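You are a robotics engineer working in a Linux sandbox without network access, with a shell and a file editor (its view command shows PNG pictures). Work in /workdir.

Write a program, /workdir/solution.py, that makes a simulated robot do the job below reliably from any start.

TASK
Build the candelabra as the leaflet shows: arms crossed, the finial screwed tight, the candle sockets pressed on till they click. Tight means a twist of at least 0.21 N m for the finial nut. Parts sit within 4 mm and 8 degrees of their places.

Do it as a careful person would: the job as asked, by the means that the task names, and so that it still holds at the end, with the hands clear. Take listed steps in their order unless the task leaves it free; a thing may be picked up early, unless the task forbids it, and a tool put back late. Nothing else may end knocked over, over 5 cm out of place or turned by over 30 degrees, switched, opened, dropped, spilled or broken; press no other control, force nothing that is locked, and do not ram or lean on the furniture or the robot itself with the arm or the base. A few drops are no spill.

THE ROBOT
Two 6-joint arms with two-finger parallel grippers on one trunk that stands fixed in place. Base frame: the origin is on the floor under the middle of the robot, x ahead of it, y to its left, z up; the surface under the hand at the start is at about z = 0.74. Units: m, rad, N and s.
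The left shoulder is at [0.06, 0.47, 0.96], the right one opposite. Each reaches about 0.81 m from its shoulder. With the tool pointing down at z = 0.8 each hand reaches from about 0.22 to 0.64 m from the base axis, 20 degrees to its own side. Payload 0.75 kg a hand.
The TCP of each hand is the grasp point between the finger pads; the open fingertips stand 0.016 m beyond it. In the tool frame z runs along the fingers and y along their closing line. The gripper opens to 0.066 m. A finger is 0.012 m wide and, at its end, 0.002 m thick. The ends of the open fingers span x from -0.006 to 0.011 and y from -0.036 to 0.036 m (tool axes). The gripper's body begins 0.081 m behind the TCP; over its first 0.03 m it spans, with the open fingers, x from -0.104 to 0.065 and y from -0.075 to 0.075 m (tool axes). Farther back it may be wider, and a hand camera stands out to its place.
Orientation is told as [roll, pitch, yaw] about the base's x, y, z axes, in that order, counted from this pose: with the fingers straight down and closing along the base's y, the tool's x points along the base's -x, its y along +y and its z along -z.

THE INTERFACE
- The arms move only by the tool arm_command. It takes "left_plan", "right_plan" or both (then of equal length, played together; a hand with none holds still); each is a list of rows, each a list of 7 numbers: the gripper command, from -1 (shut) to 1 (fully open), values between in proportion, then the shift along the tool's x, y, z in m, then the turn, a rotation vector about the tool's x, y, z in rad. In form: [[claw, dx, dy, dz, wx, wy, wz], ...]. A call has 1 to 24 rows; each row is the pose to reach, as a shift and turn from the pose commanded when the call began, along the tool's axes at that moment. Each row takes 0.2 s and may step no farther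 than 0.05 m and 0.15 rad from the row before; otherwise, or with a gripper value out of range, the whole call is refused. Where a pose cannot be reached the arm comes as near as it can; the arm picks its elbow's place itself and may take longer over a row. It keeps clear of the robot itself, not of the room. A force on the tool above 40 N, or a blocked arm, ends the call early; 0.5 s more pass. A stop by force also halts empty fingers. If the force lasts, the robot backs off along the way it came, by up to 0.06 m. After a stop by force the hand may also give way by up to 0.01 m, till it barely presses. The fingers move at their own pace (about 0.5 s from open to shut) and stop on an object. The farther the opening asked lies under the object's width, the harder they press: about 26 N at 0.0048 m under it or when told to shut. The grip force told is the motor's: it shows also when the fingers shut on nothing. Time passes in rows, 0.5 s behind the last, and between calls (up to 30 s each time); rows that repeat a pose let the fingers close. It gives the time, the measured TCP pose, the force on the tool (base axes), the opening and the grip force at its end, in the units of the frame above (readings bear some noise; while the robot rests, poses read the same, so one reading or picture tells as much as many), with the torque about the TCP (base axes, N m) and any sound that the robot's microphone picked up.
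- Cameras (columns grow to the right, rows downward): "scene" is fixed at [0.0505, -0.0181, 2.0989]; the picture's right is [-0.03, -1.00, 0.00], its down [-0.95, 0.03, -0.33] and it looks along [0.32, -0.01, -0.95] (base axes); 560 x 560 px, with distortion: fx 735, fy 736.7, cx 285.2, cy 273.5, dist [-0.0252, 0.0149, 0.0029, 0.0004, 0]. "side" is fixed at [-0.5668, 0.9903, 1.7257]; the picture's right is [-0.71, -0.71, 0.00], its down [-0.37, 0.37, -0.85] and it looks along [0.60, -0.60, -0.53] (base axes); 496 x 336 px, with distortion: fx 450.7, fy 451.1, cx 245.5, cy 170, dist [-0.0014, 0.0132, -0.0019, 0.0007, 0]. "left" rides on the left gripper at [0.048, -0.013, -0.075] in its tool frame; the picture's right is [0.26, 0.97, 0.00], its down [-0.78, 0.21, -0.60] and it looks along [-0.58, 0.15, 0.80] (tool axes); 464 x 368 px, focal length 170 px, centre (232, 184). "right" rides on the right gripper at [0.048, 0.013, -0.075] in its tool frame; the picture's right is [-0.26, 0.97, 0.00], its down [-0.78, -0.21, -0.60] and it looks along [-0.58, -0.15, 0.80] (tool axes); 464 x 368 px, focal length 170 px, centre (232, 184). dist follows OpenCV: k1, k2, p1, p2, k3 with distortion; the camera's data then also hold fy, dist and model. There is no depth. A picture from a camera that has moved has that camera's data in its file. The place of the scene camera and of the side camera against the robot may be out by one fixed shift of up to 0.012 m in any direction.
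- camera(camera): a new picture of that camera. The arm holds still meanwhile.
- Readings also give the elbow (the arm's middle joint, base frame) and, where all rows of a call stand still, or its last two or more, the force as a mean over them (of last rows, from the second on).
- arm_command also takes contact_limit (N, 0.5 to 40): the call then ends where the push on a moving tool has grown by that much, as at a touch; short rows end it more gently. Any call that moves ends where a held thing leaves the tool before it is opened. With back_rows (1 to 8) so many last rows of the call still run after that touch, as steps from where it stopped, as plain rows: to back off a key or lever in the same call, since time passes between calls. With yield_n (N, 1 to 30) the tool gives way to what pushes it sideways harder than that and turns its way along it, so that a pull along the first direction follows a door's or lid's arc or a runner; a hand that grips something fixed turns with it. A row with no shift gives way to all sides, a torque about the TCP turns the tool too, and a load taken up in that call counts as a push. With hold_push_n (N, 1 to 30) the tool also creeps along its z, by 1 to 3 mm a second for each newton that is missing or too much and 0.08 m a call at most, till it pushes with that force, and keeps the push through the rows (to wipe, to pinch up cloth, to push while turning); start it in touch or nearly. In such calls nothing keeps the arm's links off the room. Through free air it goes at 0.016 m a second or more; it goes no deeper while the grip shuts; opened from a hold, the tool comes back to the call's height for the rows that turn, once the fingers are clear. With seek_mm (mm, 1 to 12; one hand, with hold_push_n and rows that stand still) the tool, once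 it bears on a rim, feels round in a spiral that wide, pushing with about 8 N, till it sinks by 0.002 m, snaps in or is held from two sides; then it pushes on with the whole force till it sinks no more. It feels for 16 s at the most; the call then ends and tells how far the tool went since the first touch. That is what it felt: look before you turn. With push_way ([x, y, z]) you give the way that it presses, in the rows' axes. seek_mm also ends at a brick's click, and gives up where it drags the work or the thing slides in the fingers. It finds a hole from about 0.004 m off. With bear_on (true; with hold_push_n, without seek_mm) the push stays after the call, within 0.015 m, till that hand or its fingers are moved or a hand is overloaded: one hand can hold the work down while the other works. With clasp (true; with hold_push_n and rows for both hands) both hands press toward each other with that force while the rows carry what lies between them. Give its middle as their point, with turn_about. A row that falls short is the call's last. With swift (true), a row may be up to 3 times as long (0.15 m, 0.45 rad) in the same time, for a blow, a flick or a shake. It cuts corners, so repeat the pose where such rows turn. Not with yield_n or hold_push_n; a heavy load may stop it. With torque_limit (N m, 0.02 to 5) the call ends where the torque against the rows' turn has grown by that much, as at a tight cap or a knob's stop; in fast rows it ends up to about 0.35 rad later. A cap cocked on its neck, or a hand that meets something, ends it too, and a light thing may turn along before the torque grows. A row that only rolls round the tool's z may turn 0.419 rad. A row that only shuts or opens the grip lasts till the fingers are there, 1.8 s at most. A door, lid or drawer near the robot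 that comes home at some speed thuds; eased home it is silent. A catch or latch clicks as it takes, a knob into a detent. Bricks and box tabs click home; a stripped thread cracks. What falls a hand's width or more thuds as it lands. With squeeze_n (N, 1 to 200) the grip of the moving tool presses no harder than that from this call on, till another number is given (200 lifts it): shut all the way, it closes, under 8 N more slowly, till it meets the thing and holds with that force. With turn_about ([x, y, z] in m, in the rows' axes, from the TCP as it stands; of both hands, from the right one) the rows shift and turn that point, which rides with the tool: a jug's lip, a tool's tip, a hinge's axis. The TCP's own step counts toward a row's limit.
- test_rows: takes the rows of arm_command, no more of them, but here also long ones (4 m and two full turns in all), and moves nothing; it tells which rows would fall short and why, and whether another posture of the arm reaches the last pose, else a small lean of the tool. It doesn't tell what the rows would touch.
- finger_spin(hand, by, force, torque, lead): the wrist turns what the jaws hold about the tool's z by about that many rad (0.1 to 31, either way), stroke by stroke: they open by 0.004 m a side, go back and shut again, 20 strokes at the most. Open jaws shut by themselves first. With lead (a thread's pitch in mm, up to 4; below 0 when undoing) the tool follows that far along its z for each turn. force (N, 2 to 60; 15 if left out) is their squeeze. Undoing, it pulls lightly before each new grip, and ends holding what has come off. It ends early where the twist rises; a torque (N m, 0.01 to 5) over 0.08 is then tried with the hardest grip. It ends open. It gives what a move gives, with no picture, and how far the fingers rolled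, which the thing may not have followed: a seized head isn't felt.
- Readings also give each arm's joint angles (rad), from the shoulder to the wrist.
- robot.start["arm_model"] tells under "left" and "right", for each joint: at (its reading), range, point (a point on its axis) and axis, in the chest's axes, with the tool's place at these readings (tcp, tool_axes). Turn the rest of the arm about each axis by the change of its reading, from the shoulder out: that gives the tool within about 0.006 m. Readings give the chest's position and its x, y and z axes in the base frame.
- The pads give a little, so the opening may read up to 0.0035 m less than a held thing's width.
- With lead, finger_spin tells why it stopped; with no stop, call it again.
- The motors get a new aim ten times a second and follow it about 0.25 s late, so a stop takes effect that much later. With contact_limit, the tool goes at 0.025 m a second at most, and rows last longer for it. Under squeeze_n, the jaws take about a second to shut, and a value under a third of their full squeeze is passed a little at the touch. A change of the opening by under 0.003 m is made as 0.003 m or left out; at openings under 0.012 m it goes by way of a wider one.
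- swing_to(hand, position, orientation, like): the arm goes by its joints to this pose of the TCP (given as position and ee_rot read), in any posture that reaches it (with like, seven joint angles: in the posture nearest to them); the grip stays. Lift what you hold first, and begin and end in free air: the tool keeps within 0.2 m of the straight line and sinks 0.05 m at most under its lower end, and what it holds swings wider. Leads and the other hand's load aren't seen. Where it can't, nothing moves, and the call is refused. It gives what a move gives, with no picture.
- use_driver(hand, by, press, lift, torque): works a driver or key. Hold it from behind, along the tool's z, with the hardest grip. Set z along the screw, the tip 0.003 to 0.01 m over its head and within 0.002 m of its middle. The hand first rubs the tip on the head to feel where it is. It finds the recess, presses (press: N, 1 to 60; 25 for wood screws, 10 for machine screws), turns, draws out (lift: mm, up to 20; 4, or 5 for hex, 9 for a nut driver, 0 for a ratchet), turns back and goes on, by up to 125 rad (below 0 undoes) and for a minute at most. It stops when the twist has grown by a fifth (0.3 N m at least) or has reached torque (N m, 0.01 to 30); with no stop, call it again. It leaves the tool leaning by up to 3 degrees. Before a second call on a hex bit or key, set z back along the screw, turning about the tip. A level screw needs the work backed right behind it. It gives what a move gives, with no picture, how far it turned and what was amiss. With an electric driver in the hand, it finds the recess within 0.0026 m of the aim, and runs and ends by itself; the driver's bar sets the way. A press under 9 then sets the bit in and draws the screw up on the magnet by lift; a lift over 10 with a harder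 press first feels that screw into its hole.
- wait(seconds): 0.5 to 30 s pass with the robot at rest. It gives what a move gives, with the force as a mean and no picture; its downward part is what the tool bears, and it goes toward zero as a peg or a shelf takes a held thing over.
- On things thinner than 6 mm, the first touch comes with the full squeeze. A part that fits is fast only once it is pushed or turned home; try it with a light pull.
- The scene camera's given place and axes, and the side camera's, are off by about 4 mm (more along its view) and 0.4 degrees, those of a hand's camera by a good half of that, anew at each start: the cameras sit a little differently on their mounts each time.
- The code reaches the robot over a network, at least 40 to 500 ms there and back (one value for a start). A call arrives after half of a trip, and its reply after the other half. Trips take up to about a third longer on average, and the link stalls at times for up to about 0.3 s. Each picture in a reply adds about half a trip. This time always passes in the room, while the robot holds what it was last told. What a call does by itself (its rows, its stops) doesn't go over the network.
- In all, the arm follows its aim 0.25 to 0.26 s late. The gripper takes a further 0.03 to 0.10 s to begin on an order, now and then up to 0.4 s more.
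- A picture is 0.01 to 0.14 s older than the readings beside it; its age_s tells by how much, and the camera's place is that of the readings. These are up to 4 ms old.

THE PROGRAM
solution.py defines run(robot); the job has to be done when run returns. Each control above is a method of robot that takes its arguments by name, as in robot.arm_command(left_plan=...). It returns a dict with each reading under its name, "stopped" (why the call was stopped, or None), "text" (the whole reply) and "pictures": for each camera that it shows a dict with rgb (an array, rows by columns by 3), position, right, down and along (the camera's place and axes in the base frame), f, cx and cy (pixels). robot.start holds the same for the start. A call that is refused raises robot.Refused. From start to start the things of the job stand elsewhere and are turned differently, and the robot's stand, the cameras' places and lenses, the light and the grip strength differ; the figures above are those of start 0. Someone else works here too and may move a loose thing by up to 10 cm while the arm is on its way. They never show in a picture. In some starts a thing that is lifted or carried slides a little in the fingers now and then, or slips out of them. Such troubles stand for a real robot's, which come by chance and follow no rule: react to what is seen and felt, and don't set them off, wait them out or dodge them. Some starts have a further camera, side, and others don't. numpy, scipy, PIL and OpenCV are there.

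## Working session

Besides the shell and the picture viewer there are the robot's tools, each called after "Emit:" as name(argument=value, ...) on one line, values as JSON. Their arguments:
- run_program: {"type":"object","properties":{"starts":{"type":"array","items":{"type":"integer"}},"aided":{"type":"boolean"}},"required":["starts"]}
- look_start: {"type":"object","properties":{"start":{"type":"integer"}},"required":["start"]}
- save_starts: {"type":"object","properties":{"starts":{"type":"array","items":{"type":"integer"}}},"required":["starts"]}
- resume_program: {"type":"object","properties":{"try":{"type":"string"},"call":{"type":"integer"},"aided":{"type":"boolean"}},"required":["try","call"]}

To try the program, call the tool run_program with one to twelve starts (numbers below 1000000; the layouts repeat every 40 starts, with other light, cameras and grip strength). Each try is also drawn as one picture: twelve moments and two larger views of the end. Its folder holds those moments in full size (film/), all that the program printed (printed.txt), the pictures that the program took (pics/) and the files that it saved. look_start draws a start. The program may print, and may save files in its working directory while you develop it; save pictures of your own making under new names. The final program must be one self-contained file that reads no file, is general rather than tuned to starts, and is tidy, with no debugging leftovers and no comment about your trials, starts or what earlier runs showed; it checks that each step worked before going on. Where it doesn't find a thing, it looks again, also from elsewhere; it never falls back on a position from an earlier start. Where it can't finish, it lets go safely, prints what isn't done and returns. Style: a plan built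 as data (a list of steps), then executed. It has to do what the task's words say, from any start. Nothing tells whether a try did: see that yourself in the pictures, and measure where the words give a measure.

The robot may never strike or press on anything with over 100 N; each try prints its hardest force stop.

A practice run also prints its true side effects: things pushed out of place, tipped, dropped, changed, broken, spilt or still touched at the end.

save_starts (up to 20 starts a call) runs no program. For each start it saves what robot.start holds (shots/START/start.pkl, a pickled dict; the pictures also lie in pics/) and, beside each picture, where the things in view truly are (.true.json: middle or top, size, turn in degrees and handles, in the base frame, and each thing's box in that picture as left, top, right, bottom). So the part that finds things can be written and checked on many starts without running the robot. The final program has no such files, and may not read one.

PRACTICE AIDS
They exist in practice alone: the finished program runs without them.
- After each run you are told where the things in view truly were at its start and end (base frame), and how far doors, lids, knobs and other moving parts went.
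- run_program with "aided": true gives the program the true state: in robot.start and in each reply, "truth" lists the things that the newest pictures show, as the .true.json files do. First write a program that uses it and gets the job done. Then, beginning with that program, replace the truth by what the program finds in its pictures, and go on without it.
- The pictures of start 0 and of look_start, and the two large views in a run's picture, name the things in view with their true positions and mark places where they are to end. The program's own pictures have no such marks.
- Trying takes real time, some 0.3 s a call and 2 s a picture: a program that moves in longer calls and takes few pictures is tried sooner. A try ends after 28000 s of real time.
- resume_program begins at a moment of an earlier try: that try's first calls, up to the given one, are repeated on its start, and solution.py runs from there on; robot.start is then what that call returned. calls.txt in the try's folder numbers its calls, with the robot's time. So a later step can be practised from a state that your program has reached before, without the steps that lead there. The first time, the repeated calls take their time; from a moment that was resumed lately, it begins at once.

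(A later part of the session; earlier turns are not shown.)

```bash
cd /workdir; sed -n 228,295p src/b_vision.py; cat src/c_arm.py
```

```text
        outline = cv2.convexHull(np.int32(np.clip(self.project(points), -4000, 4000)))
        return cv2.fillConvexPoly(np.zeros(self.free.shape, np.uint8), outline, 1)

    def covered(self, parts):
        """The pixels that these parts may cover."""
        mask = np.zeros(self.free.shape, np.uint8)
        for x, y, radius, bottom, top in cylinders(*parts):
            mask |= self.region(solid((radius + 0.003, bottom), (radius + 0.003, top)) + [x, y, 0])
        return mask

    def plain(self):
        return self.colours()

    def share(self, tone, points):
        """How much of what shows at these points has the tone."""
        free, share = (self.sample(image, self.project(points)[None]) for image in (self.free, self.plain[..., tone]))
        return ((free * share).sum() + 1) / (free.sum() + 1)

    def tint(self, part):
        """The share of the part's own tone in what shows in its place."""
        return self.share(*next(part.zones(60)))

    def mat_round(self, part, others, backdrop):
        """The share of mat in what shows round the part."""
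        band = (cv2.dilate(self.covered([part]), np.ones((11, 11))) > self.covered([part, *others])) & (self.free > 0.9)
        return self.colours(backdrop)[band, MAT].mean() if band.any() else 1.0

    def hide_fingers(self, fingers):
        near = cv2.dilate(sum(map(self.region, fingers)), np.ones((25, 25)))
        light = self.rgb.max(axis=2)
        dark = np.uint8(near * (light < max(0.42 * np.median(light[near == 0]), 1.6 * np.median(light[near > 0]))))
        dark = cv2.morphologyEx(dark, cv2.MORPH_OPEN, np.ones((3, 3)))
        self.free[cv2.dilate(dark, np.ones((5, 5))) > 0] = 0

    def tones(self):
        """Green, blue and brightness of each pixel, as logarithms against those of the mat."""
        red, green, blue = np.moveaxis(np.log(self.rgb + 10), 2, 0)
        tones = np.dstack([green - (red + blue) / 2, blue - red, (red + green + blue) / 3])
        mat = tones[(tones[..., 0] > 0.1) & (abs(tones[..., 1]) < 0.25)]
        return tones - np.float32(np.median(mat, axis=0) if len(mat) else (0.16, 0, 4.8))

    def without(self, parts):
        """The tones that the picture would have without these parts, but with the bare rack."""
        tones = self.tones() * (1 - self.covered(parts))[..., None]
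        for rack in (self.covered([part]) > 0 for part in parts if part.kind == 'rack'):
            tones[rack] = np.median(self.tones()[rack], axis=0)
        return tones

    def colours(self, backdrop=0):
        """How much each pixel looks like MAT, GREY, PURPLE, PINK, WARM, BRIGHT, DIM and anything SOLID. What has the
        tones of the backdrop counts as mat."""
        tones = self.tones()
        green, blue, light = np.moveaxis(tones, 2, 0)
        solid = ramp(np.minimum(*(np.linalg.norm((tones - usual) * [1, 0.5, 0], axis=2) for usual in (0, backdrop))),
                     0.055, 0.115)
        gem = ramp(-green, 0.26, 0.36) * solid
        warm = ramp(-blue, 0.18, 0.3) * (solid - gem)
        pink = gem * ramp(-blue, -0.1, 0.1)
        return np.float32(np.dstack([1 - solid, solid - gem - warm, gem - pink, pink, warm,
                                     ramp(light, -0.3, 0.2), ramp(-light, -0.55, -0.1), solid]))


class Map:
    """What several views show on level planes over a rectangle of the table."""
    CELL = 0.002

    def __init__(self, views, low, high, backdrop=0):


# ---------------------------------------------------------------- the arms

UPPER_ARM, FOREARM, HAND, BEND = 0.30585, 0.3, 0.19975, 0.196
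LOWEST = np.array([-2.6, -1.7, 0.5, -2.9, 0.27, -2.98])
HIGHEST = np.array([2.6, 1.205, 2.95, 2.9, 2.13, 2.98])
STIFFNESS = np.array([250, 300, 250, 70, 70, 15])
WIDEST = 0.066
EMPTY = 0.004  # fingers that shut farther than this hold nothing
TOUCH = 4.0  # the upward force that tells a touch from the joints' friction
SHOULDER_JOINT, ROLL_JOINT = np.eye(6)[1], np.eye(6)[5]
SWING, DYING = np.array([0.008, 0, 0.016, 0.012, 0.012, 0.008]), (1, -0.75, 0.58, -0.42, 0.3, -0.15, 0)

# Sections of a finger (z, x from, x to, thickness) and the boxes of the gripper's body (x, y, z ranges).
FINGER = np.array([(-0.078, -0.028, 0.028, 0.027), (-0.05, -0.028, 0.028, 0.027), (-0.01, -0.0135, 0.016, 0.012),
                   (0.016, -0.004, 0.008, 0.002)])
BODY = [((-0.025, 0.025), (-0.077, 0.077), (-0.102, -0.078)), ((0.025, 0.065), (-0.028, 0.028), (-0.102, -0.081)),
        ((-0.12, -0.04), (-0.026, 0.026), (-0.14, -0.093)), ((-0.04, 0.04), (-0.04, 0.04), (-0.22, -0.102))]


def finger_points(width, side, heights):
    points = []
    for z in heights:
        front, back, thickness = (np.interp(z, FINGER[:, 0], FINGER[:, k]) for k in (1, 2, 3))
        points += [(x, side * (width / 2 + y), z) for x in np.linspace(front, back, 4) for y in (0, thickness)]
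    return np.array(points)


@functools.cache
def hand_points(width):
    """Points on the surface of the gripper, in its own axes."""
    points = [finger_points(width, side, (0.016, 0.008, 0, -0.01, -0.022, -0.036, -0.05, -0.064)) for side in (-1, 1)]
    for box in BODY:
        grid = np.array(list(itertools.product(*(np.linspace(a, b, int((b - a) / 0.022) + 2) for a, b in box))))
        points.append(grid[np.isclose(grid[:, :, None], box).any(axis=(1, 2))])
    return np.vstack(points)


class Arm:
    """One arm. `q` holds its joint angles as read, `aim` those last commanded, `p` and `R` its true tool pose."""
    SPREAD = np.array([0.02, 0.01, 0.01] + [0.05] * 3 + [0.003] * 3 + [0.004] * 3)

    def __init__(self, robot, name):
        self.robot, self.name = robot, name
        self.side = 1 if name == 'left' else -1
        self.shoulder = np.array([0.06, 0.47 * self.side, 0.96])
        self.error = np.zeros(12)  # of the six joints, then of the camera's place and axes
        self.lag = np.array([[-3, 4, 1, -4, -3, -3], [3, 29, 20, 4, 3, 3]]) / 1000  # while rising, while falling
        self.opening, self.held = WIDEST, None
        self.balks = []  # postures in which the present step has failed
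        self.read(robot.start)
        self.aim = self.q - self.lag.mean(axis=0)
        lens = View(robot.start['pictures'][name])
        self.mount = self.R.T @ (lens.c - self.p), self.R.T @ lens.R
        self.rest = self.inverse(np.array([0.04, 0.73 * self.side, 1.05]), attitude(1.6 * self.side))

    def chain(self, q):
        """Elbow, tool place and tool axes at these joint angles."""
        elbow = self.shoulder + UPPER_ARM * (rz(q[0]) @ ry(q[1] + BEND))[:, 2]
        forearm = rz(q[0]) @ ry(q[1] + q[2])
        R = forearm @ rz(q[3]) @ ry(q[4]) @ rz(q[5])
        return elbow, elbow + FOREARM * forearm[:, 2] + HAND * R[:, 2], R

    def inverse(self, p, R):
        wrist = p - HAND * R[:, 2] - self.shoulder
        cosine = (wrist @ wrist - UPPER_ARM ** 2 - FOREARM ** 2) / (2 * UPPER_ARM * FOREARM)
        fold = np.arccos(np.clip(cosine, -1, 1))
        pitch = np.arctan2(np.hypot(*wrist[:2]), wrist[2]) - np.arctan2(FOREARM * np.sin(fold),
                                                                        UPPER_ARM + FOREARM * np.cos(fold))
        M = (rz(bearing(wrist)) @ ry(pitch + fold)).T @ R
        return np.array([bearing(wrist), pitch - BEND, fold + BEND, bearing(M[:, 2]),
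                         np.arccos(np.clip(M[2, 2], -1, 1)), np.arctan2(M[2, 1], -M[2, 0])])

    def pose(self, q):
        return self.chain(q + self.error[:6])[1:]

    def joints(self, p, R, slack=0.0):
        """The joint angles for a tool pose, or None if it is out of reach."""
        q = self.inverse(p, R) - self.error[:6]
        return q if np.all(q > LOWEST - slack) and np.all(q < HIGHEST + slack) else None

    def camera(self, q):
        p, R = self.pose(q)
        return p + R @ (self.mount[0] + self.error[6:9]), R @ turn(self.error[9:]) @ self.mount[1]

    def read(self, reply):
        self.reply, self.width = reply, reply[self.name + '_gripper_width']
        self.push, self.twist = reply[self.name + '_ft_force'][2], reply[self.name + '_wrist_torque'][2]
        axes = Rotation.from_euler('xyz', reply[self.name + '_ee_rot']).as_matrix() @ DOWNWARD
        self.q = self.inverse(np.array(reply[self.name + '_position']), axes)
        self.p, self.R = self.pose(self.q)

    def heard(self, *sounds):
        return any(sound in line for line in self.reply['text'].splitlines() if 'heard' in line for sound in sounds)

    def look(self):
        view = View(self.robot.camera(camera=self.name)['pictures'][self.name])
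        view.eye, view.q = self, self.q
        view.c, view.R = self.camera(self.q)
        view.hide_fingers([self.p + finger_points(self.width, side, (0.016, -0.06)) @ self.R.T for side in (-1, 1)])
        return view

    def rows_between(self, a, b):
        if np.allclose(a[:5], b[:5]):
            return int(abs(b[5] - a[5]) / 0.4) + 1
        poses = [self.chain(q) for q in np.linspace(a, b, 7)]
        return int(6 * max(max(np.linalg.norm(end - p) / 0.046, np.linalg.norm(turn_of(R.T @ axes)) / 0.14)
                           for (_, p, R), (_, end, axes) in zip(poses, poses[1:]))) + 1

    def send(self, aims, **options):
        """Command these joint angles one after the other."""
        steps = []
        for a, b in zip([self.aim, *aims], aims):
            count = self.rows_between(a, b)
            steps += [a + (b - a) * (k + 1) / count for k in range(count)]
        claw = float(np.clip(2 * self.opening / WIDEST - 1, -1, 1))
        for first in range(0, len(steps), 24):
            _, p0, R0 = self.chain(self.aim)
            rows = [[claw, *(R0.T @ (p - p0)).round(7).tolist(), *turn_of(R0.T @ R).round(7).tolist()]
                    for _, p, R in map(self.chain, steps[first:first + 24])]
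            self.read(self.robot.arm_command(**{self.name + '_plan': rows}, **options))
            self.aim = steps[first + len(rows) - 1]
            short = 'out of reach' in self.reply['text'] and 'squeeze_n' not in options
            if short or self.reply['stopped']:
                self.aim = self.q - self.lag.mean(axis=0)
                if 'torque_limit' in options:
                    return
                raise Failed(self.reply['stopped'] or f'the {self.name} arm fell short of its goal')

    def follow(self, path):
        """Pass through these joint angles; each command leads by the lag that friction gives the joint."""
        aims, lag = [], self.q - self.aim
        for before, q in zip([self.q, *path], path):
            lag = np.where(q - before > 3e-4, self.lag[0], np.where(q - before < -3e-4, self.lag[1], lag))
            aims.append(q - lag)
        self.send(aims)

    def straight(self, p, R, step=0.03):
        """The joint angles along the straight line to a tool pose; it ends with a short step."""
        shift, twist = p - self.p, turn_of(self.R.T @ R)
        count = int(max(np.linalg.norm(shift) / step, np.linalg.norm(twist) / (3.5 * step))) + 1
        path = [self.joints(self.p + shift * t, self.R @ turn(twist * t), 0.06)
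                for t in np.r_[1:count, count - 0.3, count] / count]
        if any(q is None for q in path) or np.abs(np.diff([self.q, *path], axis=0)).max() > 1:
            raise Failed(f'the {self.name} arm cannot go straight there')
        return path

    def line(self, p, R=None, step=0.03):
        self.follow(self.straight(p, self.R if R is None else R, step))

    def settle(self, p, R, tolerance=0.001):
        """Take up what friction has left of the way to a tool pose."""
        goal = self.straight(p, R)[-1]
        for _ in range(3):
            if np.linalg.norm(self.p - p) < tolerance or self.push > TOUCH:
                break
            left, lag = goal - self.q, self.q - self.aim
            lag = np.where(left > 0, np.minimum(self.lag[0], lag), np.maximum(self.lag[1], lag))
            self.send([np.where(abs(left) > np.array([1, 1.5, 2, 3, 3, 6]) / 1000, goal - lag, self.aim)])

    def holding(self, q=None):
        """The part in the hand, where it is at these joint angles."""
        p, R = self.pose(self.q if q is None else q)
        return self.held.moved(p + R @ self.held.p, R @ self.held.R)

    def relative(self, part):
        """The part in the tool's frame."""
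        return part.moved(self.R.T @ (part.p - self.p), self.R.T @ part.R)

    def lowered(self, q, offset, z):
        """These joint angles with the shoulder turned so that the tool's point `offset` is at the height z."""
        for _ in range(3):
            p, R = self.pose(q)
            point = p + R @ offset
            q = q + SHOULDER_JOINT * (point[2] - z) / ((point - self.shoulder) @ level(q[0]))
        return q

    def poise(self, p, R, offset, height, tolerance):
        """Come to rest `height` above a tool pose, so that the shoulder alone will bring the tool's point `offset`
        down on its place. Dying swings leave each joint in the middle of its friction; the wrist does the rest."""
        goal, target = self.joints(p, R, 0.1), p + R @ offset
        if goal is None:
            raise Failed(f'the {self.name} arm does not reach the place')
        self.follow([self.lowered(goal, offset, target[2] + height + 0.004)])
        middle = self.lag.mean(axis=0)
        aim = self.lowered(goal, offset, target[2] + height) - np.r_[0, self.lag[0, 1], middle[2:]]
        self.send([aim + SWING * size for size in DYING])

        def landing(q):
            place, axes = self.pose(self.lowered(q, offset, target[2]))
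            return (place + axes @ offset)[:2]

        for tries in range(8):
            miss = target[:2] - landing(self.q)
            if np.linalg.norm(miss) < tolerance * (1 + 0.1 * tries):
                break
            slope = np.array([landing(self.q + 0.001 * joint) - landing(self.q) for joint in np.eye(6)[3:5]]).T / 0.001
            middle[3:5] += (self.q - self.aim - middle)[3:5] / (tries + 2)
            aim[3:5] = self.q[3:5] + np.linalg.solve(slope.T @ slope + 0.0004 * np.eye(2), slope.T @ miss) - middle[3:5]
            self.send([aim + SWING * [0, 0, 0, 1, 1, 0] * size for size in DYING])

    def sink(self, offset, z):
        """Lower the tool's point `offset` to the height z by the shoulder alone; gives the height it came to."""
        left = self.lowered(self.q, offset, z)[1] - self.lag[0, 1] - self.aim[1]
        count = int(abs(left) / 0.006) + 1
        self.send([self.aim + SHOULDER_JOINT * left * (k + 1) / count for k in range(count)])
        return (self.p + self.R @ offset)[2]

    def compliance(self, offset):
        """How far each joint's command has to lead for a newton of downward push at the tool's point `offset`."""
        heights = np.array([(p + R @ offset)[2] for p, R in map(self.pose, [self.q, *(self.q + 0.001 * np.eye(6))])])
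        return (heights[0] - heights[1:]) / 0.001 / STIFFNESS

    def grip(self, opening, squeeze=200):
        self.opening = opening
        self.send([self.aim], squeeze_n=squeeze)

    def reset(self, q):
        """Go to these joint angles by the robot's own means, so that the commanded pose is known exactly."""
        _, p, R = self.chain(q)
        angles = Rotation.from_matrix(R @ DOWNWARD).as_euler('xyz')
        like = np.insert(q * [-self.side, 1, 1, -self.side, 1, -self.side], 2, 0)
        self.read(self.robot.swing_to(hand=self.name, position=p.tolist(), orientation=angles.tolist(),
                                      like=like.tolist()))
        self.aim = q


class Overhead:
    """The scene camera."""
    SPREAD = np.array([0.01] * 3 + [0.008] * 3)

    def __init__(self, robot):
        self.robot, self.error = robot, np.zeros(6)
        self.given = View(robot.start['pictures']['scene'])

    def camera(self, _):
        return self.given.c + self.error[:3], turn(self.error[3:]) @ self.given.R

    def look(self):
        view = View(self.robot.camera(camera='scene')['pictures']['scene'])
        view.eye, view.q = self, None
        view.c, view.R = self.camera(None)
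        return view


# ---------------------------------------------------------------- calibration

def in_sight(part, view):
    """Whether the view shows the part near enough, from above and clear of the fingers."""
    ray = part.at(0, 0.015) - view.c
    distance = np.linalg.norm(ray)
    return (distance / view.f < 0.0024 and -ray[2] > 0.55 * distance
            and view.sample(view.free, view.project(part.outline(view)[0])[None]).mean() > 0.8)


def align(view, parts):
    """Turn an uncalibrated view until the parts lie on what it shows."""
    colours = cv2.GaussianBlur(view.colours() * view.free[..., None], (0, 0), 1.2)
    turns = Rotation.from_rotvec(list(itertools.product(np.arange(-0.14, 0.141, 0.0175), repeat=3))).as_matrix()
    merit = 0
    for part in parts:
        if np.linalg.norm(part.p - view.c) < 0.45 and part.upright:
            score = 1
            for tone, points in part.zones(16):
                local = (points - view.c) @ view.R @ turns
                pixels = local[..., :2] / np.maximum(local[..., 2:], 0.01) * view.f + view.middle
                score = score * view.sample(colours[..., tone], pixels).mean(axis=1)
            merit = merit + score
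    view.R = view.R @ turns[np.argmax(merit)]


def sightings(view, parts, reach):
    """(view, part, height, pixel) for each part that the view shows well: where its middle lies in the picture."""
    found = []
    for part in parts:
        if part.kind != 'rack' and part.upright and in_sight(part, view):
            twin = part.moved(part.p)
            if fit([twin], [view], sliding(twin, reach / 1.8 * np.linalg.norm(part.p - view.c) / view.f)) > 0.5:
                height = twin.outline(view)[0][:, 2].mean() - twin.p[2]
                found.append((view, part, height, view.project(twin.at(0, height))))
    return found


def calibrate(eyes, views, sights):
    """Adjust the errors of arms and cameras, and the parts' places, until all sightings agree."""
    parts = list({id(part): part for _, part, _, _ in sights}.values())
    places = np.array([part.p for part in parts])
    index = np.array([parts.index(part) for _, part, _, _ in sights])
    rows = np.array([views.index(view) for view, _, _, _ in sights])
    lifted = places[index] + np.outer([height for _, _, height, _ in sights], UP)
    pixels = np.array([(pixel - view.middle) / view.f for view, _, _, pixel in sights])
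    focal = np.array([[view.f] for view, _, _, _ in sights])
    cuts = np.cumsum([len(eye.error) for eye in eyes])

    def misfit(x):
        *errors, shifts = np.split(x, cuts)
        for eye, error in zip(eyes, errors):
            eye.error = error * eye.SPREAD
        for view in views:
            view.c, view.R = view.eye.camera(view.q)
        shifts = np.c_[shifts.reshape(-1, 2), np.zeros(len(parts))] * 0.02
        for part, place in zip(parts, places + shifts):
            part.p = place
        local = np.einsum('ni,nij->nj', lifted + shifts[index] - np.array([view.c for view in views])[rows],
                          np.array([view.R for view in views])[rows])
        return np.r_[((local[:, :2] / local[:, 2:] - pixels) * focal / 0.45).ravel(), x]

    x = np.r_[np.concatenate([eye.error / eye.SPREAD for eye in eyes]), np.zeros(2 * len(parts))]
    for scale in (6.0, 2.0):
        x = least_squares(misfit, x, loss='cauchy', f_scale=scale, max_nfev=15).x
    return np.linalg.norm(misfit(x)[:2 * len(sights)].reshape(-1, 2), axis=1) * 0.45
```

```bash
cd /workdir; cat src/d_bench.py
```

```text
# ---------------------------------------------------------------- the table and the ways over it

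KIT = ['rack', 'arm', 'arm', 'purple bead', 'purple bead', 'pink bead', 'finial', 'spacer'] + ['ring', 'socket'] * 4
AREA = (0.12, -0.72), (0.84, 0.62)
HEADINGS = np.radians(np.arange(-180, 180, 10))
LOOK = 0.05  # how far above its goal the hand stops for a picture

# Poses for the left hand (x, y, z, heading, direction and amount of a tilt); the right hand mirrors them.
SURVEY = [(0.36, 0.27, 1.0, -0.6, 0, 0), (0.40, 0.34, 0.97, -2.3, 0, 0), (0.44, 0.2, 0.97, -2.2, -0.6, 0.35),
          (0.34, 0.30, 0.97, -1.6, 1.2, 0.4), (0.36, 0.02, 0.97, -1.1, 0, 0), (0.27, 0.2, 0.97, -0.5, 2.6, 0.3),
          (0.54, 0.22, 0.97, -0.4, 0, 0), (0.33, 0.12, 0.97, 0.2, 2.4, 0.35), (0.42, 0.15, 0.97, 1.0, 0, 0),
          (0.36, 0.22, 0.97, 0.9, -2.1, 0.4)]

# A planned move: `arm` takes `part`, seen as having the axes `axes`, so that it is `held`, and brings it to `goal`.
Move = collections.namedtuple('Move', 'cost part arm axes held goal', defaults=[None] * 4)

# A part's place on the candelabra: it has to find its way in at the height `mouth` over `base`, and ends at `rest`.
Place = collections.namedtuple('Place', 'base rest mouth')


def missing(kinds, parts):
    """The entries of `kinds` for which there is no part."""
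    return list((collections.Counter(kinds) - collections.Counter(part.kind for part in parts)).elements())


def likenesses(part):
    """The poses in which the part looks as it does now."""
    turns = HEADINGS if abs(part.R[2, 2]) > 0.9 and 'period' not in part.shape else (0, np.pi)
    return [part.moved(part.p, part.R @ rz(angle)) for angle in turns]


def side_holds(part):
    """The ways to take hold of a part across its axis, as (cost, the part in the tool's frame)."""
    (_, height, reach), top = part.shape['grip'], part.shape['body'][0][2]
    leans = part.shape.get('leans', (0, 0.15, 0.3, 0.45, 0.6, 0.7, 0.78, 0.85))
    if not part.upright:
        leans = np.outer((0.73, 0.6, 0.9, 0.4, 1.25, np.pi / 2, 1.9, 2.2, 2.4), (1, -1)).ravel()
    for lean, twist in itertools.product(leans, (-0.5, -0.25, 0, 0.25, 0.5) if part.kind == 'arm' else (0,)):
        R = attitude(twist, lean)
        p = height * UP - reach * R[:, 2]
        tips = p[2] + finger_points(0, 1, [0.016]) @ R[2]
        if part.R[2, 2] < -0.9:
            p[2] -= max(tips.max() + 0.002 - top, 0)
        else:
            p[2] += max(0.002 + 0.002 * (abs(lean) > 0.65) - tips.min(), 0)
            p[0] -= 0.001 * np.sign(R[0, 2]) * (not part.upright)
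        yield 0.3 * (part.kind == 'arm' and abs(twist) < 0.4), part.moved(-R.T @ p, R.T)


def end_holds(part):
    """The ways to take hold of a part on its side by its two ends."""
    for line, lean in itertools.product((part.R[:, 2], -part.R[:, 2]), (0, 0.3, 0.6)):
        R = attitude(bearing(line) - np.pi / 2, lean)
        R = turn(np.cross(R[:, 1], line)) @ R
        p = part.middle - (0.014 if part.kind == 'arm' else 0.009) * R[:, 2]
        yield 1.0, part.moved(R.T @ (part.p - p), R.T @ part.R)


def holds(part):
    if abs(part.R[2, 2]) > 0.5 or part.kind == 'candle':
        return side_holds(part)
    return end_holds(part) if part.kind == 'arm' else itertools.chain(side_holds(part), end_holds(part))


def rough_grips(part):
    """Tool poses with the fingers round a part anywhere along its length and from any side."""
    along = {'arm': 0.05 * part.R[:, 0], 'candle': 0.03 * part.R[:, 2]}.get(part.kind, 0)
    for k, heading, lean in itertools.product((0, -1, 1) if np.any(along) else (0,), HEADINGS, (0, 0.3, 0.6)):
        (x, y, z), R = part.middle + k * along, attitude(heading, lean)
        yield np.r_[[x, y] - 0.009 * R[:2, 2], max(z - 0.011, TABLE + 0.003 + 0.004 * lean) - 0.016 * R[2, 2]], R


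def pinch(held):
    """How wide a held part is between the fingers, and its point between their pads."""
    if abs(held.R[1, 2]) > 0.9:
        return held.shape['body'][0][2], held.middle
    return held.shape['grip'][0], held.at(0, held.shape['grip'][1])


def tool_pose(part, held):
    """The tool pose that has the held part where `part` is."""
    R = part.R @ held.R.T
    return part.p - R @ held.p, R


def opening_for(held):
    return 0.064 if abs(held.R[1, 2]) > 0.9 else min(pinch(held)[0] + 0.016, 0.064)


def over(p):
    """The place over a tool place from which the hand looks at it and comes down, clear of the robot's beam."""
    return p + LOOK * UP + [np.clip(0.225 - p[0], 0, 0.025), 0, 0]


def strain(q):
    """How near the joints are to their ends."""
    return (np.maximum(1 - np.minimum(q - LOWEST, HIGHEST - q) / 0.35, 0) ** 2).sum() + 0.15 * q[3] ** 2


def gaps(points, columns):
    """How far each point is from the nearest of these cylinders, taken as solid down to the table."""
    low, high = points.min(axis=0) - 0.07, points.max(axis=0) + 0.07
    x, y, radius, _, top = columns.T
    near = (x + radius > low[0]) & (x - radius < high[0]) & (y + radius > low[1]) & (y - radius < high[1])
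    x, y, radius, _, top = columns[near & (top > low[2])].T[:, :, None]
    return outside(np.hypot(points[:, 0] - x, points[:, 1] - y) - radius, points[:, 2] - top).min(axis=0, initial=0.07)


def in_the_way(part, columns, margin):
    return any(gaps(np.array([(x, y, TABLE)]), columns)[0] < radius + margin for x, y, radius, _, _ in cylinders(part))


def outside(beside, above):
    return np.where(np.minimum(beside, above) > 0, np.hypot(beside, above), np.maximum(beside, above))


class Bench:
    """What is known of the table: the loose parts, the candelabra so far and whatever else is in the way."""

    def __init__(self, robot):
        self.robot, self.overhead = robot, Overhead(robot)
        self.arms = [Arm(robot, 'left'), Arm(robot, 'right')]
        self.loose, self.built = [], []
        self.clutter = [(np.zeros((1, 1)), TABLE + 0.19)]  # (map of the distance to it, its height)
        self.ground = self.mat = None
        self.backdrop = 0  # the tones of the scene camera's picture without the parts
        self.reserved = np.zeros((0, 5))  # cylinders where nothing may be put down
        self.due = None  # (kind, yaw, Place) of the part that is being put in its place

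    @property
    def foot(self):
        return self.built[0]

    def placed(self, kind):
        return [part for part in self.built if part.kind == kind]

    def lying(self, kind):
        return [part for part in self.loose if part.kind == kind]

    def others(self, *parts):
        return [part for part in self.loose + self.built if part not in parts]

    def columns(self, *parts):
        return cylinders(*self.others(*parts))

    def look_round(self):
        """Pictures of the table from both hands."""
        views = []
        for arm in self.arms:
            for x, y, z, heading, way, tilt in SURVEY:
                R = turn(tilt * level(way * arm.side - np.pi / 2)) @ attitude(heading * arm.side)
                poses = (arm.inverse(np.array([x, y * arm.side, z + rise]), R) for rise in (0, 0.04, 0.08, 0.12))
                q = next((q for q in poses if not self.built or self.clearance(arm, q, WIDEST, self.columns()) > 0.02), None)
                if q is not None:
                    arm.opening = WIDEST
                    self.travel(arm, q, margin=0.02 * bool(self.built))
                    views.append(arm.look())
        return views

    def survey(self):
        """Find the parts from above, then calibrate the arms and their cameras on them."""
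        self.park()
        for eye in (*self.arms, self.overhead):
            eye.error = 0 * eye.error
        scene = self.overhead.look()
        parts = detect([scene], ['foot'] + KIT)
        views = self.look_round()
        for view in views:
            align(view, parts)
        for reach in (6, 3):
            sights = sightings(scene, parts, 2.5) + [s for view in views for s in sightings(view, parts, reach)]
            misses = calibrate([*self.arms, self.overhead], [scene, *views], sights)
        for arm in self.arms:
            arm.read(arm.reply)
            if sum(view.eye is arm and miss < 1 for (view, *_), miss in zip(sights, misses)) < 12:
                raise Failed(f'the {arm.name} camera saw too little to be calibrated')
        self.park()
        scene = self.overhead.look()
        found = detect([scene], ['foot'] + KIT)
        found += detect(views, missing(['foot'] + KIT, found), found)
        if 'foot' in missing(['foot'], found):
            raise Failed('the foot is not to be seen')
        self.built = [part for part in found if part.kind == 'foot']
        self.loose = [part for part in found if part.kind != 'foot']
        self.built.append(Part('rod', self.foot.p))
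        self.find_candles(scene)
        self.mat = Map(views, *AREA).layer(0.005)[..., MAT] > 0.5
        self.map_clutter(scene)
        self.search(scene)
        self.backdrop = scene.without(self.others())

    def scan(self):
        """Look at the whole table afresh: keep the parts that are where they were, and search for the others.
        Tells whether the part that was due has turned out to sit in its place."""
        self.park()
        scene = self.overhead.look()
        if not self.find_foot([scene]) and not self.find_foot(self.look_round()):
            raise Failed('the foot is not to be seen')
        scene.free[scene.covered(self.built) > 0] = 0
        self.loose = [part for part in self.loose if not self.gone(part, scene)]
        if not self.lying('rack'):
            self.loose += detect([scene], ['rack'], self.others())
        self.find_candles(scene)
        self.map_clutter(scene)
        seated = self.due and self.due[0] in self.missing() and self.find_due(*self.due)
        self.due = None
        self.search(scene)
        return seated

    def gone(self, part, scene):
        """Whether the scene camera sees the part's place without the part."""
        twin, others = part.moved(part.p), self.others(part)
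        if len(edges([part], scene, others)[0]) < 0.4 * len(part.outline(scene)[0]):
            return False
        return fit([twin], [scene], sliding(twin, 0.002), others) < 0.45 or apart(twin.p, part.p) > 0.006

    def find_foot(self, views):
        if fit([part.moved(part.p) for part in self.built], views, sliding(self.foot, 0.003)) > 0.45:
            return True
        for foot in detect(views, ['foot']):
            shift = foot.p - self.foot.p
            for part in self.built:
                part.p = part.p + shift
            return True
        return False

    def find_candles(self, scene):
        for rack, x in itertools.product(self.lying('rack'), CANDLE_HOLES):
            candle = Part('candle', rack.at(x, 0.006))
            tones = min(scene.share(*zone) for zone in candle.zones(60))
            if self.unaccounted(candle) and agreement(candle, [scene], self.built) * tones > 0.5:
                self.loose.append(candle)

    def find_due(self, kind, yaw, place):
        """Whether a part that left the hand over its place sits there. One that sticks higher up counts as loose."""
        parts = [Part(kind, place.base.at(0, z), rz(yaw)) for z in np.arange(place.rest, place.mouth + 0.003, 0.003)]
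        views, others = self.look_at(parts[0].middle, cylinders(parts[-1])[:, 4].max() - 0.015), self.others()
        for part in parts:
            fit([part], views, sliding(part, 0.002) + [np.r_[0.0015 * UP, 0, 0, 0]], others)
        part = max(parts, key=lambda part: agreement(part, views, others))
        if not views or agreement(part, views, others) * np.mean([view.tint(part) for view in views]) < 0.55:
            return False
        seated = part.p[2] < place.base.p[2] + place.rest + 0.005
        (self.built if seated else self.loose).append(part)
        return seated

    def missing(self):
        return missing(KIT[1:] + ['candle'] * 4, self.others())

    def guesses(self, scene):
        """Likely places for the missing parts, as (part, backdrop): as seen from above, from the hands, then on the foot."""
        for look, backdrop in ((lambda: [scene], self.backdrop), (self.look_round, 0)):
            chart = Map(look(), *WITHIN_REACH, backdrop)
            known = self.others(*self.lying('rack')) if np.ndim(backdrop) else self.others()
            rated = [entry for kind in set(self.missing()) for lying in {False, 'fallen' in KINDS[kind]}
                     for entry in candidates(chart, kind, known, 3, lying)]
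            yield from ((part, backdrop) for score, part in sorted(rated, key=lambda entry: -entry[0])[:8] if score > 0.1)
        for heading, kind in itertools.product(HEADINGS[::6], set(self.missing())):
            yield resting(kind, self.foot.p + 0.055 * level(heading), rz(heading + np.pi / 2)), 0

    def search(self, scene):
        """Find the parts that are not accounted for, however they lie: a hand goes and looks at each likely place.
        A doubtful find counts only if there is no better one."""
        finds, guesses = [], self.guesses(scene)

        def accept(least):
            for support, part in sorted(finds, key=lambda entry: -entry[0]):
                if support > least and self.unaccounted(part):
                    self.loose.append(part)
                    self.map_clutter(scene)

        while self.missing() and (guess := next(guesses, None)):
            if self.unaccounted(guess[0]):
                finds.append(self.examine(*guess))
                accept(0.6)
        accept(0.4)

    def examine(self, guess, backdrop):
        """Look closely at a likely place for a part; gives what is there as (support, part). Unless the backdrop
        tells what stood there before, the part has to lie free."""
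        views, others = self.look_at(guess.middle, cylinders(guess)[:, 4].max()), self.others()
        if not views:
            return 0, guess
        places = [part for score, part in candidates(map_round(views, guess.middle), guess.kind, others, 2, not guess.upright)
                  if score > 0.1 and 0.006 < apart(part.middle, guess.middle) < 0.05]
        support, part = max((identify(views, place, others) for place in (guess, *places)), key=lambda entry: entry[0])
        if not np.ndim(backdrop):
            support *= (1 + np.mean([view.mat_round(part, others, backdrop) for view in views])) / 2
        return support - 0.15 * (len(views) == 1), part

    def unaccounted(self, part):
        """Whether a part of this kind is missing, and no known part is in this one's place."""
        own = max(0.016, 0.75 * part.shape['grip'][0])
        return part.kind in self.missing() and all(
            np.linalg.norm(part.middle - other.middle) > (own if other.kind == part.kind else 0.016)
            for other in self.others(*self.lying('rack')))

    def look_at(self, point, top):
        """Pictures of a point from three sides, taken with the fingers well above the height `top`."""
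        views, columns = [], self.columns()
        for side in np.split(HEADINGS, 3):
            for rise in (0.045, 0.09, 0.14):
                poses = [(np.r_[(point - (0.025 + lean * 0.1) * level(heading))[:2], top + rise], attitude(heading, lean))
                         for heading in side[3:-3] for lean in (0, 0.3, 0.6)]
                arm, index = self.best_hand(poses, WIDEST, columns, 0)
                if index is not None:
                    arm.opening = WIDEST
                    self.travel(arm, arm.joints(*poses[index]))
                    views.append(arm.look())
                    break
        return views

    def map_clutter(self, scene):
        """What is neither mat nor a part counts as low along its edge and as tall farther in."""
        chart = Map([scene], *AREA)
        above = chart.layer(0.005)
        mat = np.where(above[..., MAT] + above[..., SOLID] > 0.9, above[..., MAT] > 0.5, self.mat)
        for part in self.others():
            mat |= chart.covered(part, 0.012 + 0.4 * (cylinders(part)[:, 4].max() - TABLE) * (part in self.loose))
        self.mat = mat = cv2.morphologyEx(np.uint8(mat), cv2.MORPH_OPEN, np.ones((7, 7))) > 0
        rows, columns = np.flatnonzero(mat.sum(axis=1) > 100), np.flatnonzero(mat.sum(axis=0) > 40)
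        table = np.zeros(mat.shape, bool)
        table[rows[0]:, :columns[-1]] = True

        def distance(free):
            return cv2.distanceTransform(np.uint8(free), cv2.DIST_L2, 5) * Map.CELL

        depth = distance(table & ~mat)
        self.clutter = [(distance(depth < 0.005) - 0.005, TABLE + 0.04), (distance(depth < 0.022), TABLE + 0.2)]
        self.ground = np.minimum(distance(table), self.clutter[0][0])

    @staticmethod
    def lookup(field, points):
        cells = np.rint((points[..., :2] - AREA[0]) / Map.CELL).astype(int)
        cells = np.clip(cells, 0, np.subtract(field.shape, 1))
        return field[cells[..., 0], cells[..., 1]]

    def clearance(self, arm, q, opening, columns, held=None):
        """The least gap between the arm, with what it holds, and everything else."""
        elbow, p, R = arm.chain(q + arm.error[:6])
        hand = hand_points(round(opening, 3))
        points = p + hand @ R.T
        gap = (points[hand[:, 2] < -0.04, 2] - TABLE).min()
        if held is not None:
            points = np.vstack([points, p + (held.p + surface(held.kind) @ held.R.T) @ R.T])
        forearm = np.linspace(p - HAND * R[:, 2], elbow, 8)
        for cloud, radius in ((points, 0), (forearm, 0.04)):
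            beam = outside(cloud[:, 0] - 0.181, abs(cloud[:, 2] - 0.805) - 0.031)
            fields = [outside(self.lookup(field, cloud), cloud[:, 2] - top) for field, top in self.clutter]
            gap = min(gap, np.min([beam, gaps(cloud, columns), *fields]) - radius)
        plinth = outside(abs(points - arm.shoulder)[:, :2].max(axis=1) - 0.108, points[:, 2] - arm.shoulder[2])
        return min(gap, plinth.min())

    def travel(self, arm, goal, margin=0.02):
        """Take the arm to these joint angles, over whatever is in the way. The other arm goes to rest first."""
        if goal is None:
            raise Failed(f'the {arm.name} arm does not reach the place')
        if goal is not arm.rest:
            self.park(arm)
        columns, routes = self.columns(), []
        opening = max(arm.opening, arm.width)
        ends = [(q, arm.pose(q)[0]) for q in (arm.q, goal)]
        for height in np.arange(min(p[2] for _, p in ends), 1.26, 0.03):
            a, b = (q - SHOULDER_JOINT * min(max(height - p[2], 0) / apart(p, arm.shoulder), 0.9) for q, p in ends)
            gap = min(self.clearance(arm, q, opening, columns, arm.held)
                      for q in np.linspace(a, b, 2 * arm.rows_between(a, b) + 4))
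            routes.append((gap, a, b))
            if gap >= margin:
                break
        gap, a, b = max(routes, key=lambda route: route[0])
        if gap < min(margin, 0.004):
            raise Failed(f'there is no free way for the {arm.name} arm')
        corners = [q for q, before in zip((a, b, goal), (arm.q, a, b)) if abs(q - before).max() > 0.001] or [goal]
        last = [arm.q, *corners][-2]
        arm.follow(corners[:-1] + [goal + (last - goal) * 0.3 / arm.rows_between(last, goal), goal])
        if abs(arm.q - arm.aim - arm.lag.mean(axis=0)).max() > 0.03:
            arm.reset(arm.aim)

    def park(self, *busy):
        for arm in self.arms:
            if arm not in busy and arm.aim is not arm.rest:
                self.travel(arm, arm.rest)
                arm.reset(arm.rest)

    def best_pose(self, arm, poses, opening, columns, rise, spent=0.0, limit=np.inf):
        """Of these tool poses, the one with the most room and the least strain and lean, as (cost, index)."""
        rated, best = [], (limit, None)
        for index, (p, R) in enumerate(poses):
            q = arm.joints(p, R)
            above = None if q is None else arm.joints(p + rise * UP, R)
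            if above is not None:
                balks = sum(abs(q - balk).max() < 0.4 for balk in arm.balks)
                rated.append((spent + max(strain(q), strain(above)) + 1.5 * (1 + R[2, 2]) + balks, index, q))
        for cost, index, q in sorted(rated, key=lambda entry: entry[0]):
            if cost >= best[0]:
                break
            gap = self.clearance(arm, q, opening, columns)
            if gap > 0.003 and cost + 3 * (1 - min(gap / 0.02, 1)) ** 2 < best[0]:
                best = cost + 3 * (1 - min(gap / 0.02, 1)) ** 2, index
        return best

    def best_hand(self, poses, opening, columns, rise):
        """The arm that takes one of these tool poses best, and the index of that pose."""
        (_, index), arm = min(((self.best_pose(arm, poses, opening, columns, rise), arm) for arm in self.arms),
                              key=lambda option: option[0][0])
        return arm, index

    def plan(self, part, goals, rise, columns):
        """The best Move that takes the part to one of the poses `goals` from `rise` above it; with no goals, the best
        way to pick it up. Where there is none, the cost is infinite."""
        best, likes = Move(np.inf, part), likenesses(part)
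        for arm, (cost, held) in itertools.product(self.arms, holds(part)):
            opening, picks = opening_for(held), [tool_pose(like, held) for like in likes]
            cost, pick = self.best_pose(arm, picks, opening, columns, LOOK, cost, best.cost)
            if pick is None or not self.fits_round(part, picks[pick], opening):
                continue
            if not goals:
                best = Move(cost, part, arm, likes[pick].R, held)
                continue
            puts = [tool_pose(goal, held) for goal in goals]
            cost, goal = self.best_pose(arm, puts, min(pinch(held)[0] + 0.01, opening), columns, rise, cost, best.cost)
            if goal is not None:
                best = Move(cost, part, arm, likes[pick].R, held, goals[goal])
        return best

    @staticmethod
    def fits_round(part, pose, opening):
        """Whether the open hand at this pose keeps clear of the part that it is to take."""
        return gaps(pose[0] + hand_points(round(opening, 3)) @ pose[1].T, cylinders(part)).min() > 0.002

    def spots(self, part, axes, near, columns, count):
        """Free places on the mat for the part with one of these axes, the roomiest and best in reach first."""
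        grid = np.array(list(itertools.product(np.arange(0.24, 0.66, 0.015), np.arange(-0.5, 0.55, 0.015), [TABLE])))
        rated = []
        for R in axes:
            model = resting(part.kind, np.zeros(3), R)
            room = np.full(len(grid), 0.035)
            for x, y, radius, _, _ in cylinders(model)[::1 + len(model.shape['body']) // 5]:
                points = grid + [x, y, 0]
                room = np.minimum(room, np.minimum(self.lookup(self.ground, points), gaps(points, columns)) - radius)
            reach = np.hypot(*(grid - near.shoulder).T[:2])
            costs = -60 * room + 20 * np.maximum(abs(reach - 0.42) - 0.08, 0) + np.hypot(*(grid - part.p).T[:2])
            rated += [(cost, resting(part.kind, point, R)) for cost, point in zip(costs[room > 0.012], grid[room > 0.012])]
        chosen = []
        for _, spot in sorted(rated, key=lambda entry: entry[0]):
            if all(apart(spot.p, other.p) > 0.04 or abs(spot.R - other.R).max() > 0.55 for other in chosen):
                chosen.append(spot)
                if len(chosen) == count:
                    break
        return chosen
```

```bash
cd /workdir; cat src/e_hands.py src/g_run.py
```

```text
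# ---------------------------------------------------------------- taking, carrying and setting down

def standing(kind):
    """The axes with which a part of this kind may be stood on the table."""
    return [rz(angle) for angle in HEADINGS[:18:2]] if kind == 'arm' else [np.eye(3)]


def halfway(kind):
    """The axes with which a fallen part may be let go: on its side, or so that it rights itself."""
    return [tipped(kind, angle, KINDS[kind].get('rights', np.pi / 2)) for angle in HEADINGS[::3]]


def confirm(bench, view, part):
    """Find a loose part in a hand's picture near the place where it is thought to be, and lying as it is thought to."""
    others = bench.others(part)
    support = fit([part], [view], sliding(part, 0.005), others)
    if support < 0.68:
        rival, seen = identify([view], part, others)
        if support < (0.45 if part.R[2, 2] > 0.99 else 0.33) or rival > support + 0.12 and abs(seen.R[:, 2] - part.R[:, 2]).max() > 0.3:
            bench.loose.remove(part)
            raise Failed(f'the {part.kind} is not where it was')


def gauge(arm, view):
    """Measure how the part lies in the fingers; where it does not show as expected, it may have slid."""
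    x, y, z = arm.R.T
    rated = []
    for scale in (1, 3):
        part = arm.holding()
        pads = arm.R @ (pinch(arm.held)[1] - arm.held.p)
        freedom = [np.r_[0.003 * scale * x, 0, 0, 0], np.r_[0.0007 * y, 0, 0, 0], np.r_[0.0015 * scale * z, 0, 0, 0],
                   turning(y, 0.03 * scale ** 1.5, pads)] + [turning(UP, 0.02)] * (part.kind == 'arm')
        rated.append((fit([part], [view], freedom) - 0.04 * (scale - 1), part))
        if rated[0][0] > 0.7:
            break
    support, part = max(rated, key=lambda entry: entry[0])
    if support < 0.35:
        raise Failed(f'the {part.kind} does not lie in the fingers as it should')
    arm.held = arm.relative(part)


def descend(arm, p, R):
    arm.line(p + 0.012 * UP, R)
    arm.settle(p + 0.012 * UP, R, 0.0015)
    arm.line(p, R, 0.006)


def close_on(arm, part):
    arm.grip(0)
    if not -0.005 < arm.width - pinch(arm.relative(part))[0] < 0.004:
        raise Failed(f'the fingers did not close on the {part.kind}')


def pick_up(bench, move):
    arm, part = move.arm, move.part
    arm.opening, part.R = opening_for(move.held), move.axes
    p, R = tool_pose(part, move.held)
    bench.travel(arm, arm.joints(over(p), R, 0.05))
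    confirm(bench, arm.look(), part)
    p, R = tool_pose(part, move.held)
    descend(arm, p, R)
    arm.settle(p, R, 0.0012)
    if arm.push > TOUCH:
        arm.line(arm.p + 0.0015 * UP)
    close_on(arm, part)
    arm.held = arm.relative(part)
    arm.held.p[1] -= pinch(arm.held)[1][1]
    bench.loose.remove(part)
    arm.line(over(arm.p), R, 0.015)
    gauge(arm, arm.look())


def let_go(arm, rise):
    """Open the fingers a little and draw them off, upward unless one lies under the part; gives the part as left."""
    part, arm.held = arm.holding(), None
    arm.grip(min(arm.width + 0.011, WIDEST))
    arm.line(arm.p + rise * (UP if abs(arm.R[2, 1]) < 0.3 else -arm.R[:, 2]), step=0.02)
    return part


def put_down(bench, arm, goal):
    p, R = tool_pose(goal, arm.held)
    bench.travel(arm, arm.joints(p + LOOK * UP, R, 0.1))
    with contextlib.suppress(Failed):
        gauge(arm, arm.look())
    p, R = tool_pose(goal, arm.held)
    descend(arm, p, R)
    left = let_go(arm, LOOK)
    if goal.upright:
        bench.loose.append(goal.moved(np.r_[left.p[:2], goal.p[2]]))
        confirm(bench, arm.look(), bench.loose[-1])
    else:
        arm.line(arm.p + LOOK * UP)
        bench.scan()


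def put_back(bench, arm):
    """Put the held part down on the nearest free place."""
    part, columns = arm.holding(), bench.columns()
    axes = standing(part.kind) if part.upright else [rz(angle) @ part.R for angle in HEADINGS[::3]]
    spots = bench.spots(part, axes, arm, np.vstack([columns, bench.reserved]), 24)
    goals = [like for spot in spots for like in likenesses(spot)]
    _, best = bench.best_pose(arm, [tool_pose(goal, arm.held) for goal in goals], arm.width + 0.011, columns, LOOK)
    if best is None:
        raise Failed(f'there is no place to put the {part.kind} down')
    put_down(bench, arm, goals[best])


def best_spot(bench, part, axes, onward, reserved=()):
    """The best Move to a free place, counting what `onward` says it will cost to go on from there."""
    columns = bench.columns(part)
    best = Move(np.inf, part)
    spots = [bench.spots(part, axes, arm, np.vstack([columns, bench.reserved, *reserved]), 40) for arm in bench.arms]
    if apart(part.p, bench.arms[0].shoulder) > apart(part.p, bench.arms[1].shoulder):
        spots.reverse()
    for tried, spot in enumerate(filter(None, itertools.chain(*itertools.zip_longest(*spots)))):
        if best.cost < (8 if tried > 16 else 1 if part.upright else 3):
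            break
        move = bench.plan(part, likenesses(spot), LOOK, columns)
        if move.cost < best.cost:
            best = min(best, move._replace(cost=move.cost + onward(spot)), key=lambda option: option.cost)
    return best


def set_aside(bench, part, onward=None, reserved=()):
    """The best Move that stands a part on a free place from where it can go on; else one that turns it part way."""
    def later(spot):
        return bench.plan(spot, [], 0, np.vstack([bench.columns(part, *bench.built), bench.reserved[:1]])).cost

    def rising(spot):
        stood = likenesses(resting(part.kind, spot.middle, np.eye(3)))
        return 0 if 'rights' in part.shape else bench.plan(spot, stood, LOOK, bench.columns(part)).cost + 2

    move = best_spot(bench, part, standing(part.kind), onward or later, reserved)
    if move.cost > 8 and not part.upright:
        return min(move, best_spot(bench, part, halfway(part.kind), rising, reserved), key=lambda move: move.cost)
    return move


def neighbours(bench, part):
    """The movable parts round this one, those first that are likeliest to be in a hand's way."""
    return sorted((other for other in bench.loose if other is not part and other.kind != 'rack'),
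                  key=lambda other: min(apart(column, part.middle) - column[2] - column[4] / 2
                                        for column in cylinders(other)))


def make_room(bench, part):
    """The Move that takes away a neighbour which keeps the hands from this part."""
    for count in (1, 2, 3, 4):
        cost, group = min(((bench.plan(part, [], 0, bench.columns(part, *group)).cost, group)
                           for group in itertools.combinations(neighbours(bench, part)[:4], count)),
                          key=lambda option: option[0], default=(np.inf, ()))
        if cost < bench.plan(part, [], 0, bench.columns(part)).cost - 0.5:
            return min((set_aside(bench, neighbour, None, cylinders(part) + [0, 0, 0.12, 0, 0]) for neighbour in group),
                       key=lambda move: move.cost)
    return Move(np.inf, part)


def pull_clear(bench, part):
    """Pinch a part wherever the fingers get round it, and lay it on a free place; tells whether there was a way."""
    for opening in (0.026, 0.036, 0.046, 0.056, 0.064):
        poses = [pose for pose in rough_grips(part) if bench.fits_round(part, pose, opening - 0.004)]
        arm, index = bench.best_hand(poses, opening, bench.columns(part), LOOK)
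        if index is not None:
            break
    else:
        return False
    (p, R), before, arm.opening = poses[index], part.middle, opening
    bench.travel(arm, arm.joints(over(p), R, 0.05))
    confirm(bench, arm.look(), part)
    descend(arm, p + part.middle - before, R)
    arm.grip(0)
    if arm.width < EMPTY:
        raise Failed(f'the fingers did not close on the {part.kind}')
    arm.held = arm.relative(part)
    bench.loose.remove(part)
    arm.line(over(arm.p), R, 0.015)
    put_back(bench, arm)
    return True


def carry(bench, move):
    """Make a Move on the table, or else something that will make it possible."""
    way = move if move.arm else make_room(bench, move.part)
    if way.arm:
        pick_up(bench, way)
        put_down(bench, way.arm, way.goal)
        return
    close = [other for other in neighbours(bench, move.part)[:2] if in_the_way(other, cylinders(move.part), 0.04)]
    if not any(pull_clear(bench, part) for part in (move.part, *close)):
        raise Failed(f'there is no way to move the {move.part.kind}')


def take(bench, kind, goals, rise):
    """Get a part of this kind into the hand that can bring it to one of the goals, as (arm, goal). On the way a part
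    may have to be stood up, brought nearer or freed of a neighbour."""
    for _ in range(8):
        if not bench.lying(kind):
            raise Failed(f'no {kind} is to be seen')
        direct = sorted((bench.plan(part, goals, rise, bench.columns(part)) if part.upright else Move(np.inf, part)
                         for part in bench.lying(kind)), key=lambda move: (move.cost, not move.part.upright))
        detour = best = direct[0]
        for part in (move.part for move in direct if best.cost > (8 if kind == 'candle' else 4)):
            detour = set_aside(bench, part, lambda spot: bench.plan(spot, goals, rise, bench.columns(part)).cost)
            if detour.arm:
                break
        if best.arm and best.cost <= detour.cost:
            pick_up(bench, best)
            return best.arm, best.goal
        carry(bench, detour)
    raise Failed(f'the {kind} cannot be brought to its place')


PLAN = [
    ('find the parts', Bench.survey),
    ('bring the foot within reach of both hands', slide_foot),
    ('clear the table round the foot', clear_round),
    ('thread the first purple bead', thread, 'purple bead'),
    ('thread the spacer', thread, 'spacer'),
    ('thread the pink bead', thread, 'pink bead'),
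    ('thread the first arm', thread_arm),
    ('thread the second purple bead', thread, 'purple bead'),
    ('thread the second arm across the first', thread_arm),
    ('start the finial on its thread', start_finial),
    ('screw the finial tight', screw_finial),
    *[(f'put on drip ring {n}', crown, 'ring') for n in (1, 2, 3, 4)],
    *[step for n in (1, 2, 3, 4) for step in ((f'put on socket {n}', crown, 'socket'),
                                              (f'press socket {n} until it clicks', press_socket))],
    *[(f'put in candle {n}', crown, 'candle') for n in (1, 2, 3, 4)],
    ('take the hands away', Bench.park),
]


def withdraw(bench, arm):
    """Draw a hand back from whatever it was doing, and put down what it still holds."""
    arm.read(bench.robot.wait(seconds=0.5))
    if arm.held:
        arm.grip(0)
    if arm.width < EMPTY or not arm.held:
        arm.held = None
        arm.grip(min(arm.width + 0.011, WIDEST))
    top = max([TABLE + 0.03] + [top for x, y, _, _, top in bench.columns() if apart((x, y), arm.p) < 0.1])
    with contextlib.suppress(Failed):
        arm.line(arm.p + np.clip(top + 0.045 - arm.p[2], 0.01, 0.15) * UP, step=0.015)
    arm.reset(arm.aim)
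    if arm.held:
        put_back(bench, arm)


def recover(bench):
    """Clear the hands and look at the table afresh; tells whether the step has turned out to be done."""
    for arm in bench.arms:
        if arm.aim is not arm.rest:
            withdraw(bench, arm)
    return bench.built and bench.scan()


def attempt(bench, text, action, *arguments):
    """Do one step, again if need be; tells whether it was done."""
    for arm in bench.arms:
        arm.balks = []
    for tries in range(6):
        try:
            if not (tries and recover(bench)):
                action(bench, *arguments)
            return True
        except (Failed, bench.robot.Refused) as trouble:
            print(f'Could not {text}: {trouble}.')
            for arm in bench.arms:
                arm.balks.append(arm.q)
    return False


def run(robot):
    bench, left = Bench(robot), list(PLAN)
    while left and attempt(bench, *left[0]):
        left.pop(0)
    if left:
        with contextlib.suppress(Failed, robot.Refused):
            recover(bench)
    print('Not done: ' + '; '.join(step[0] for step in left) + '.' if left else 'The candelabra is built.')
```

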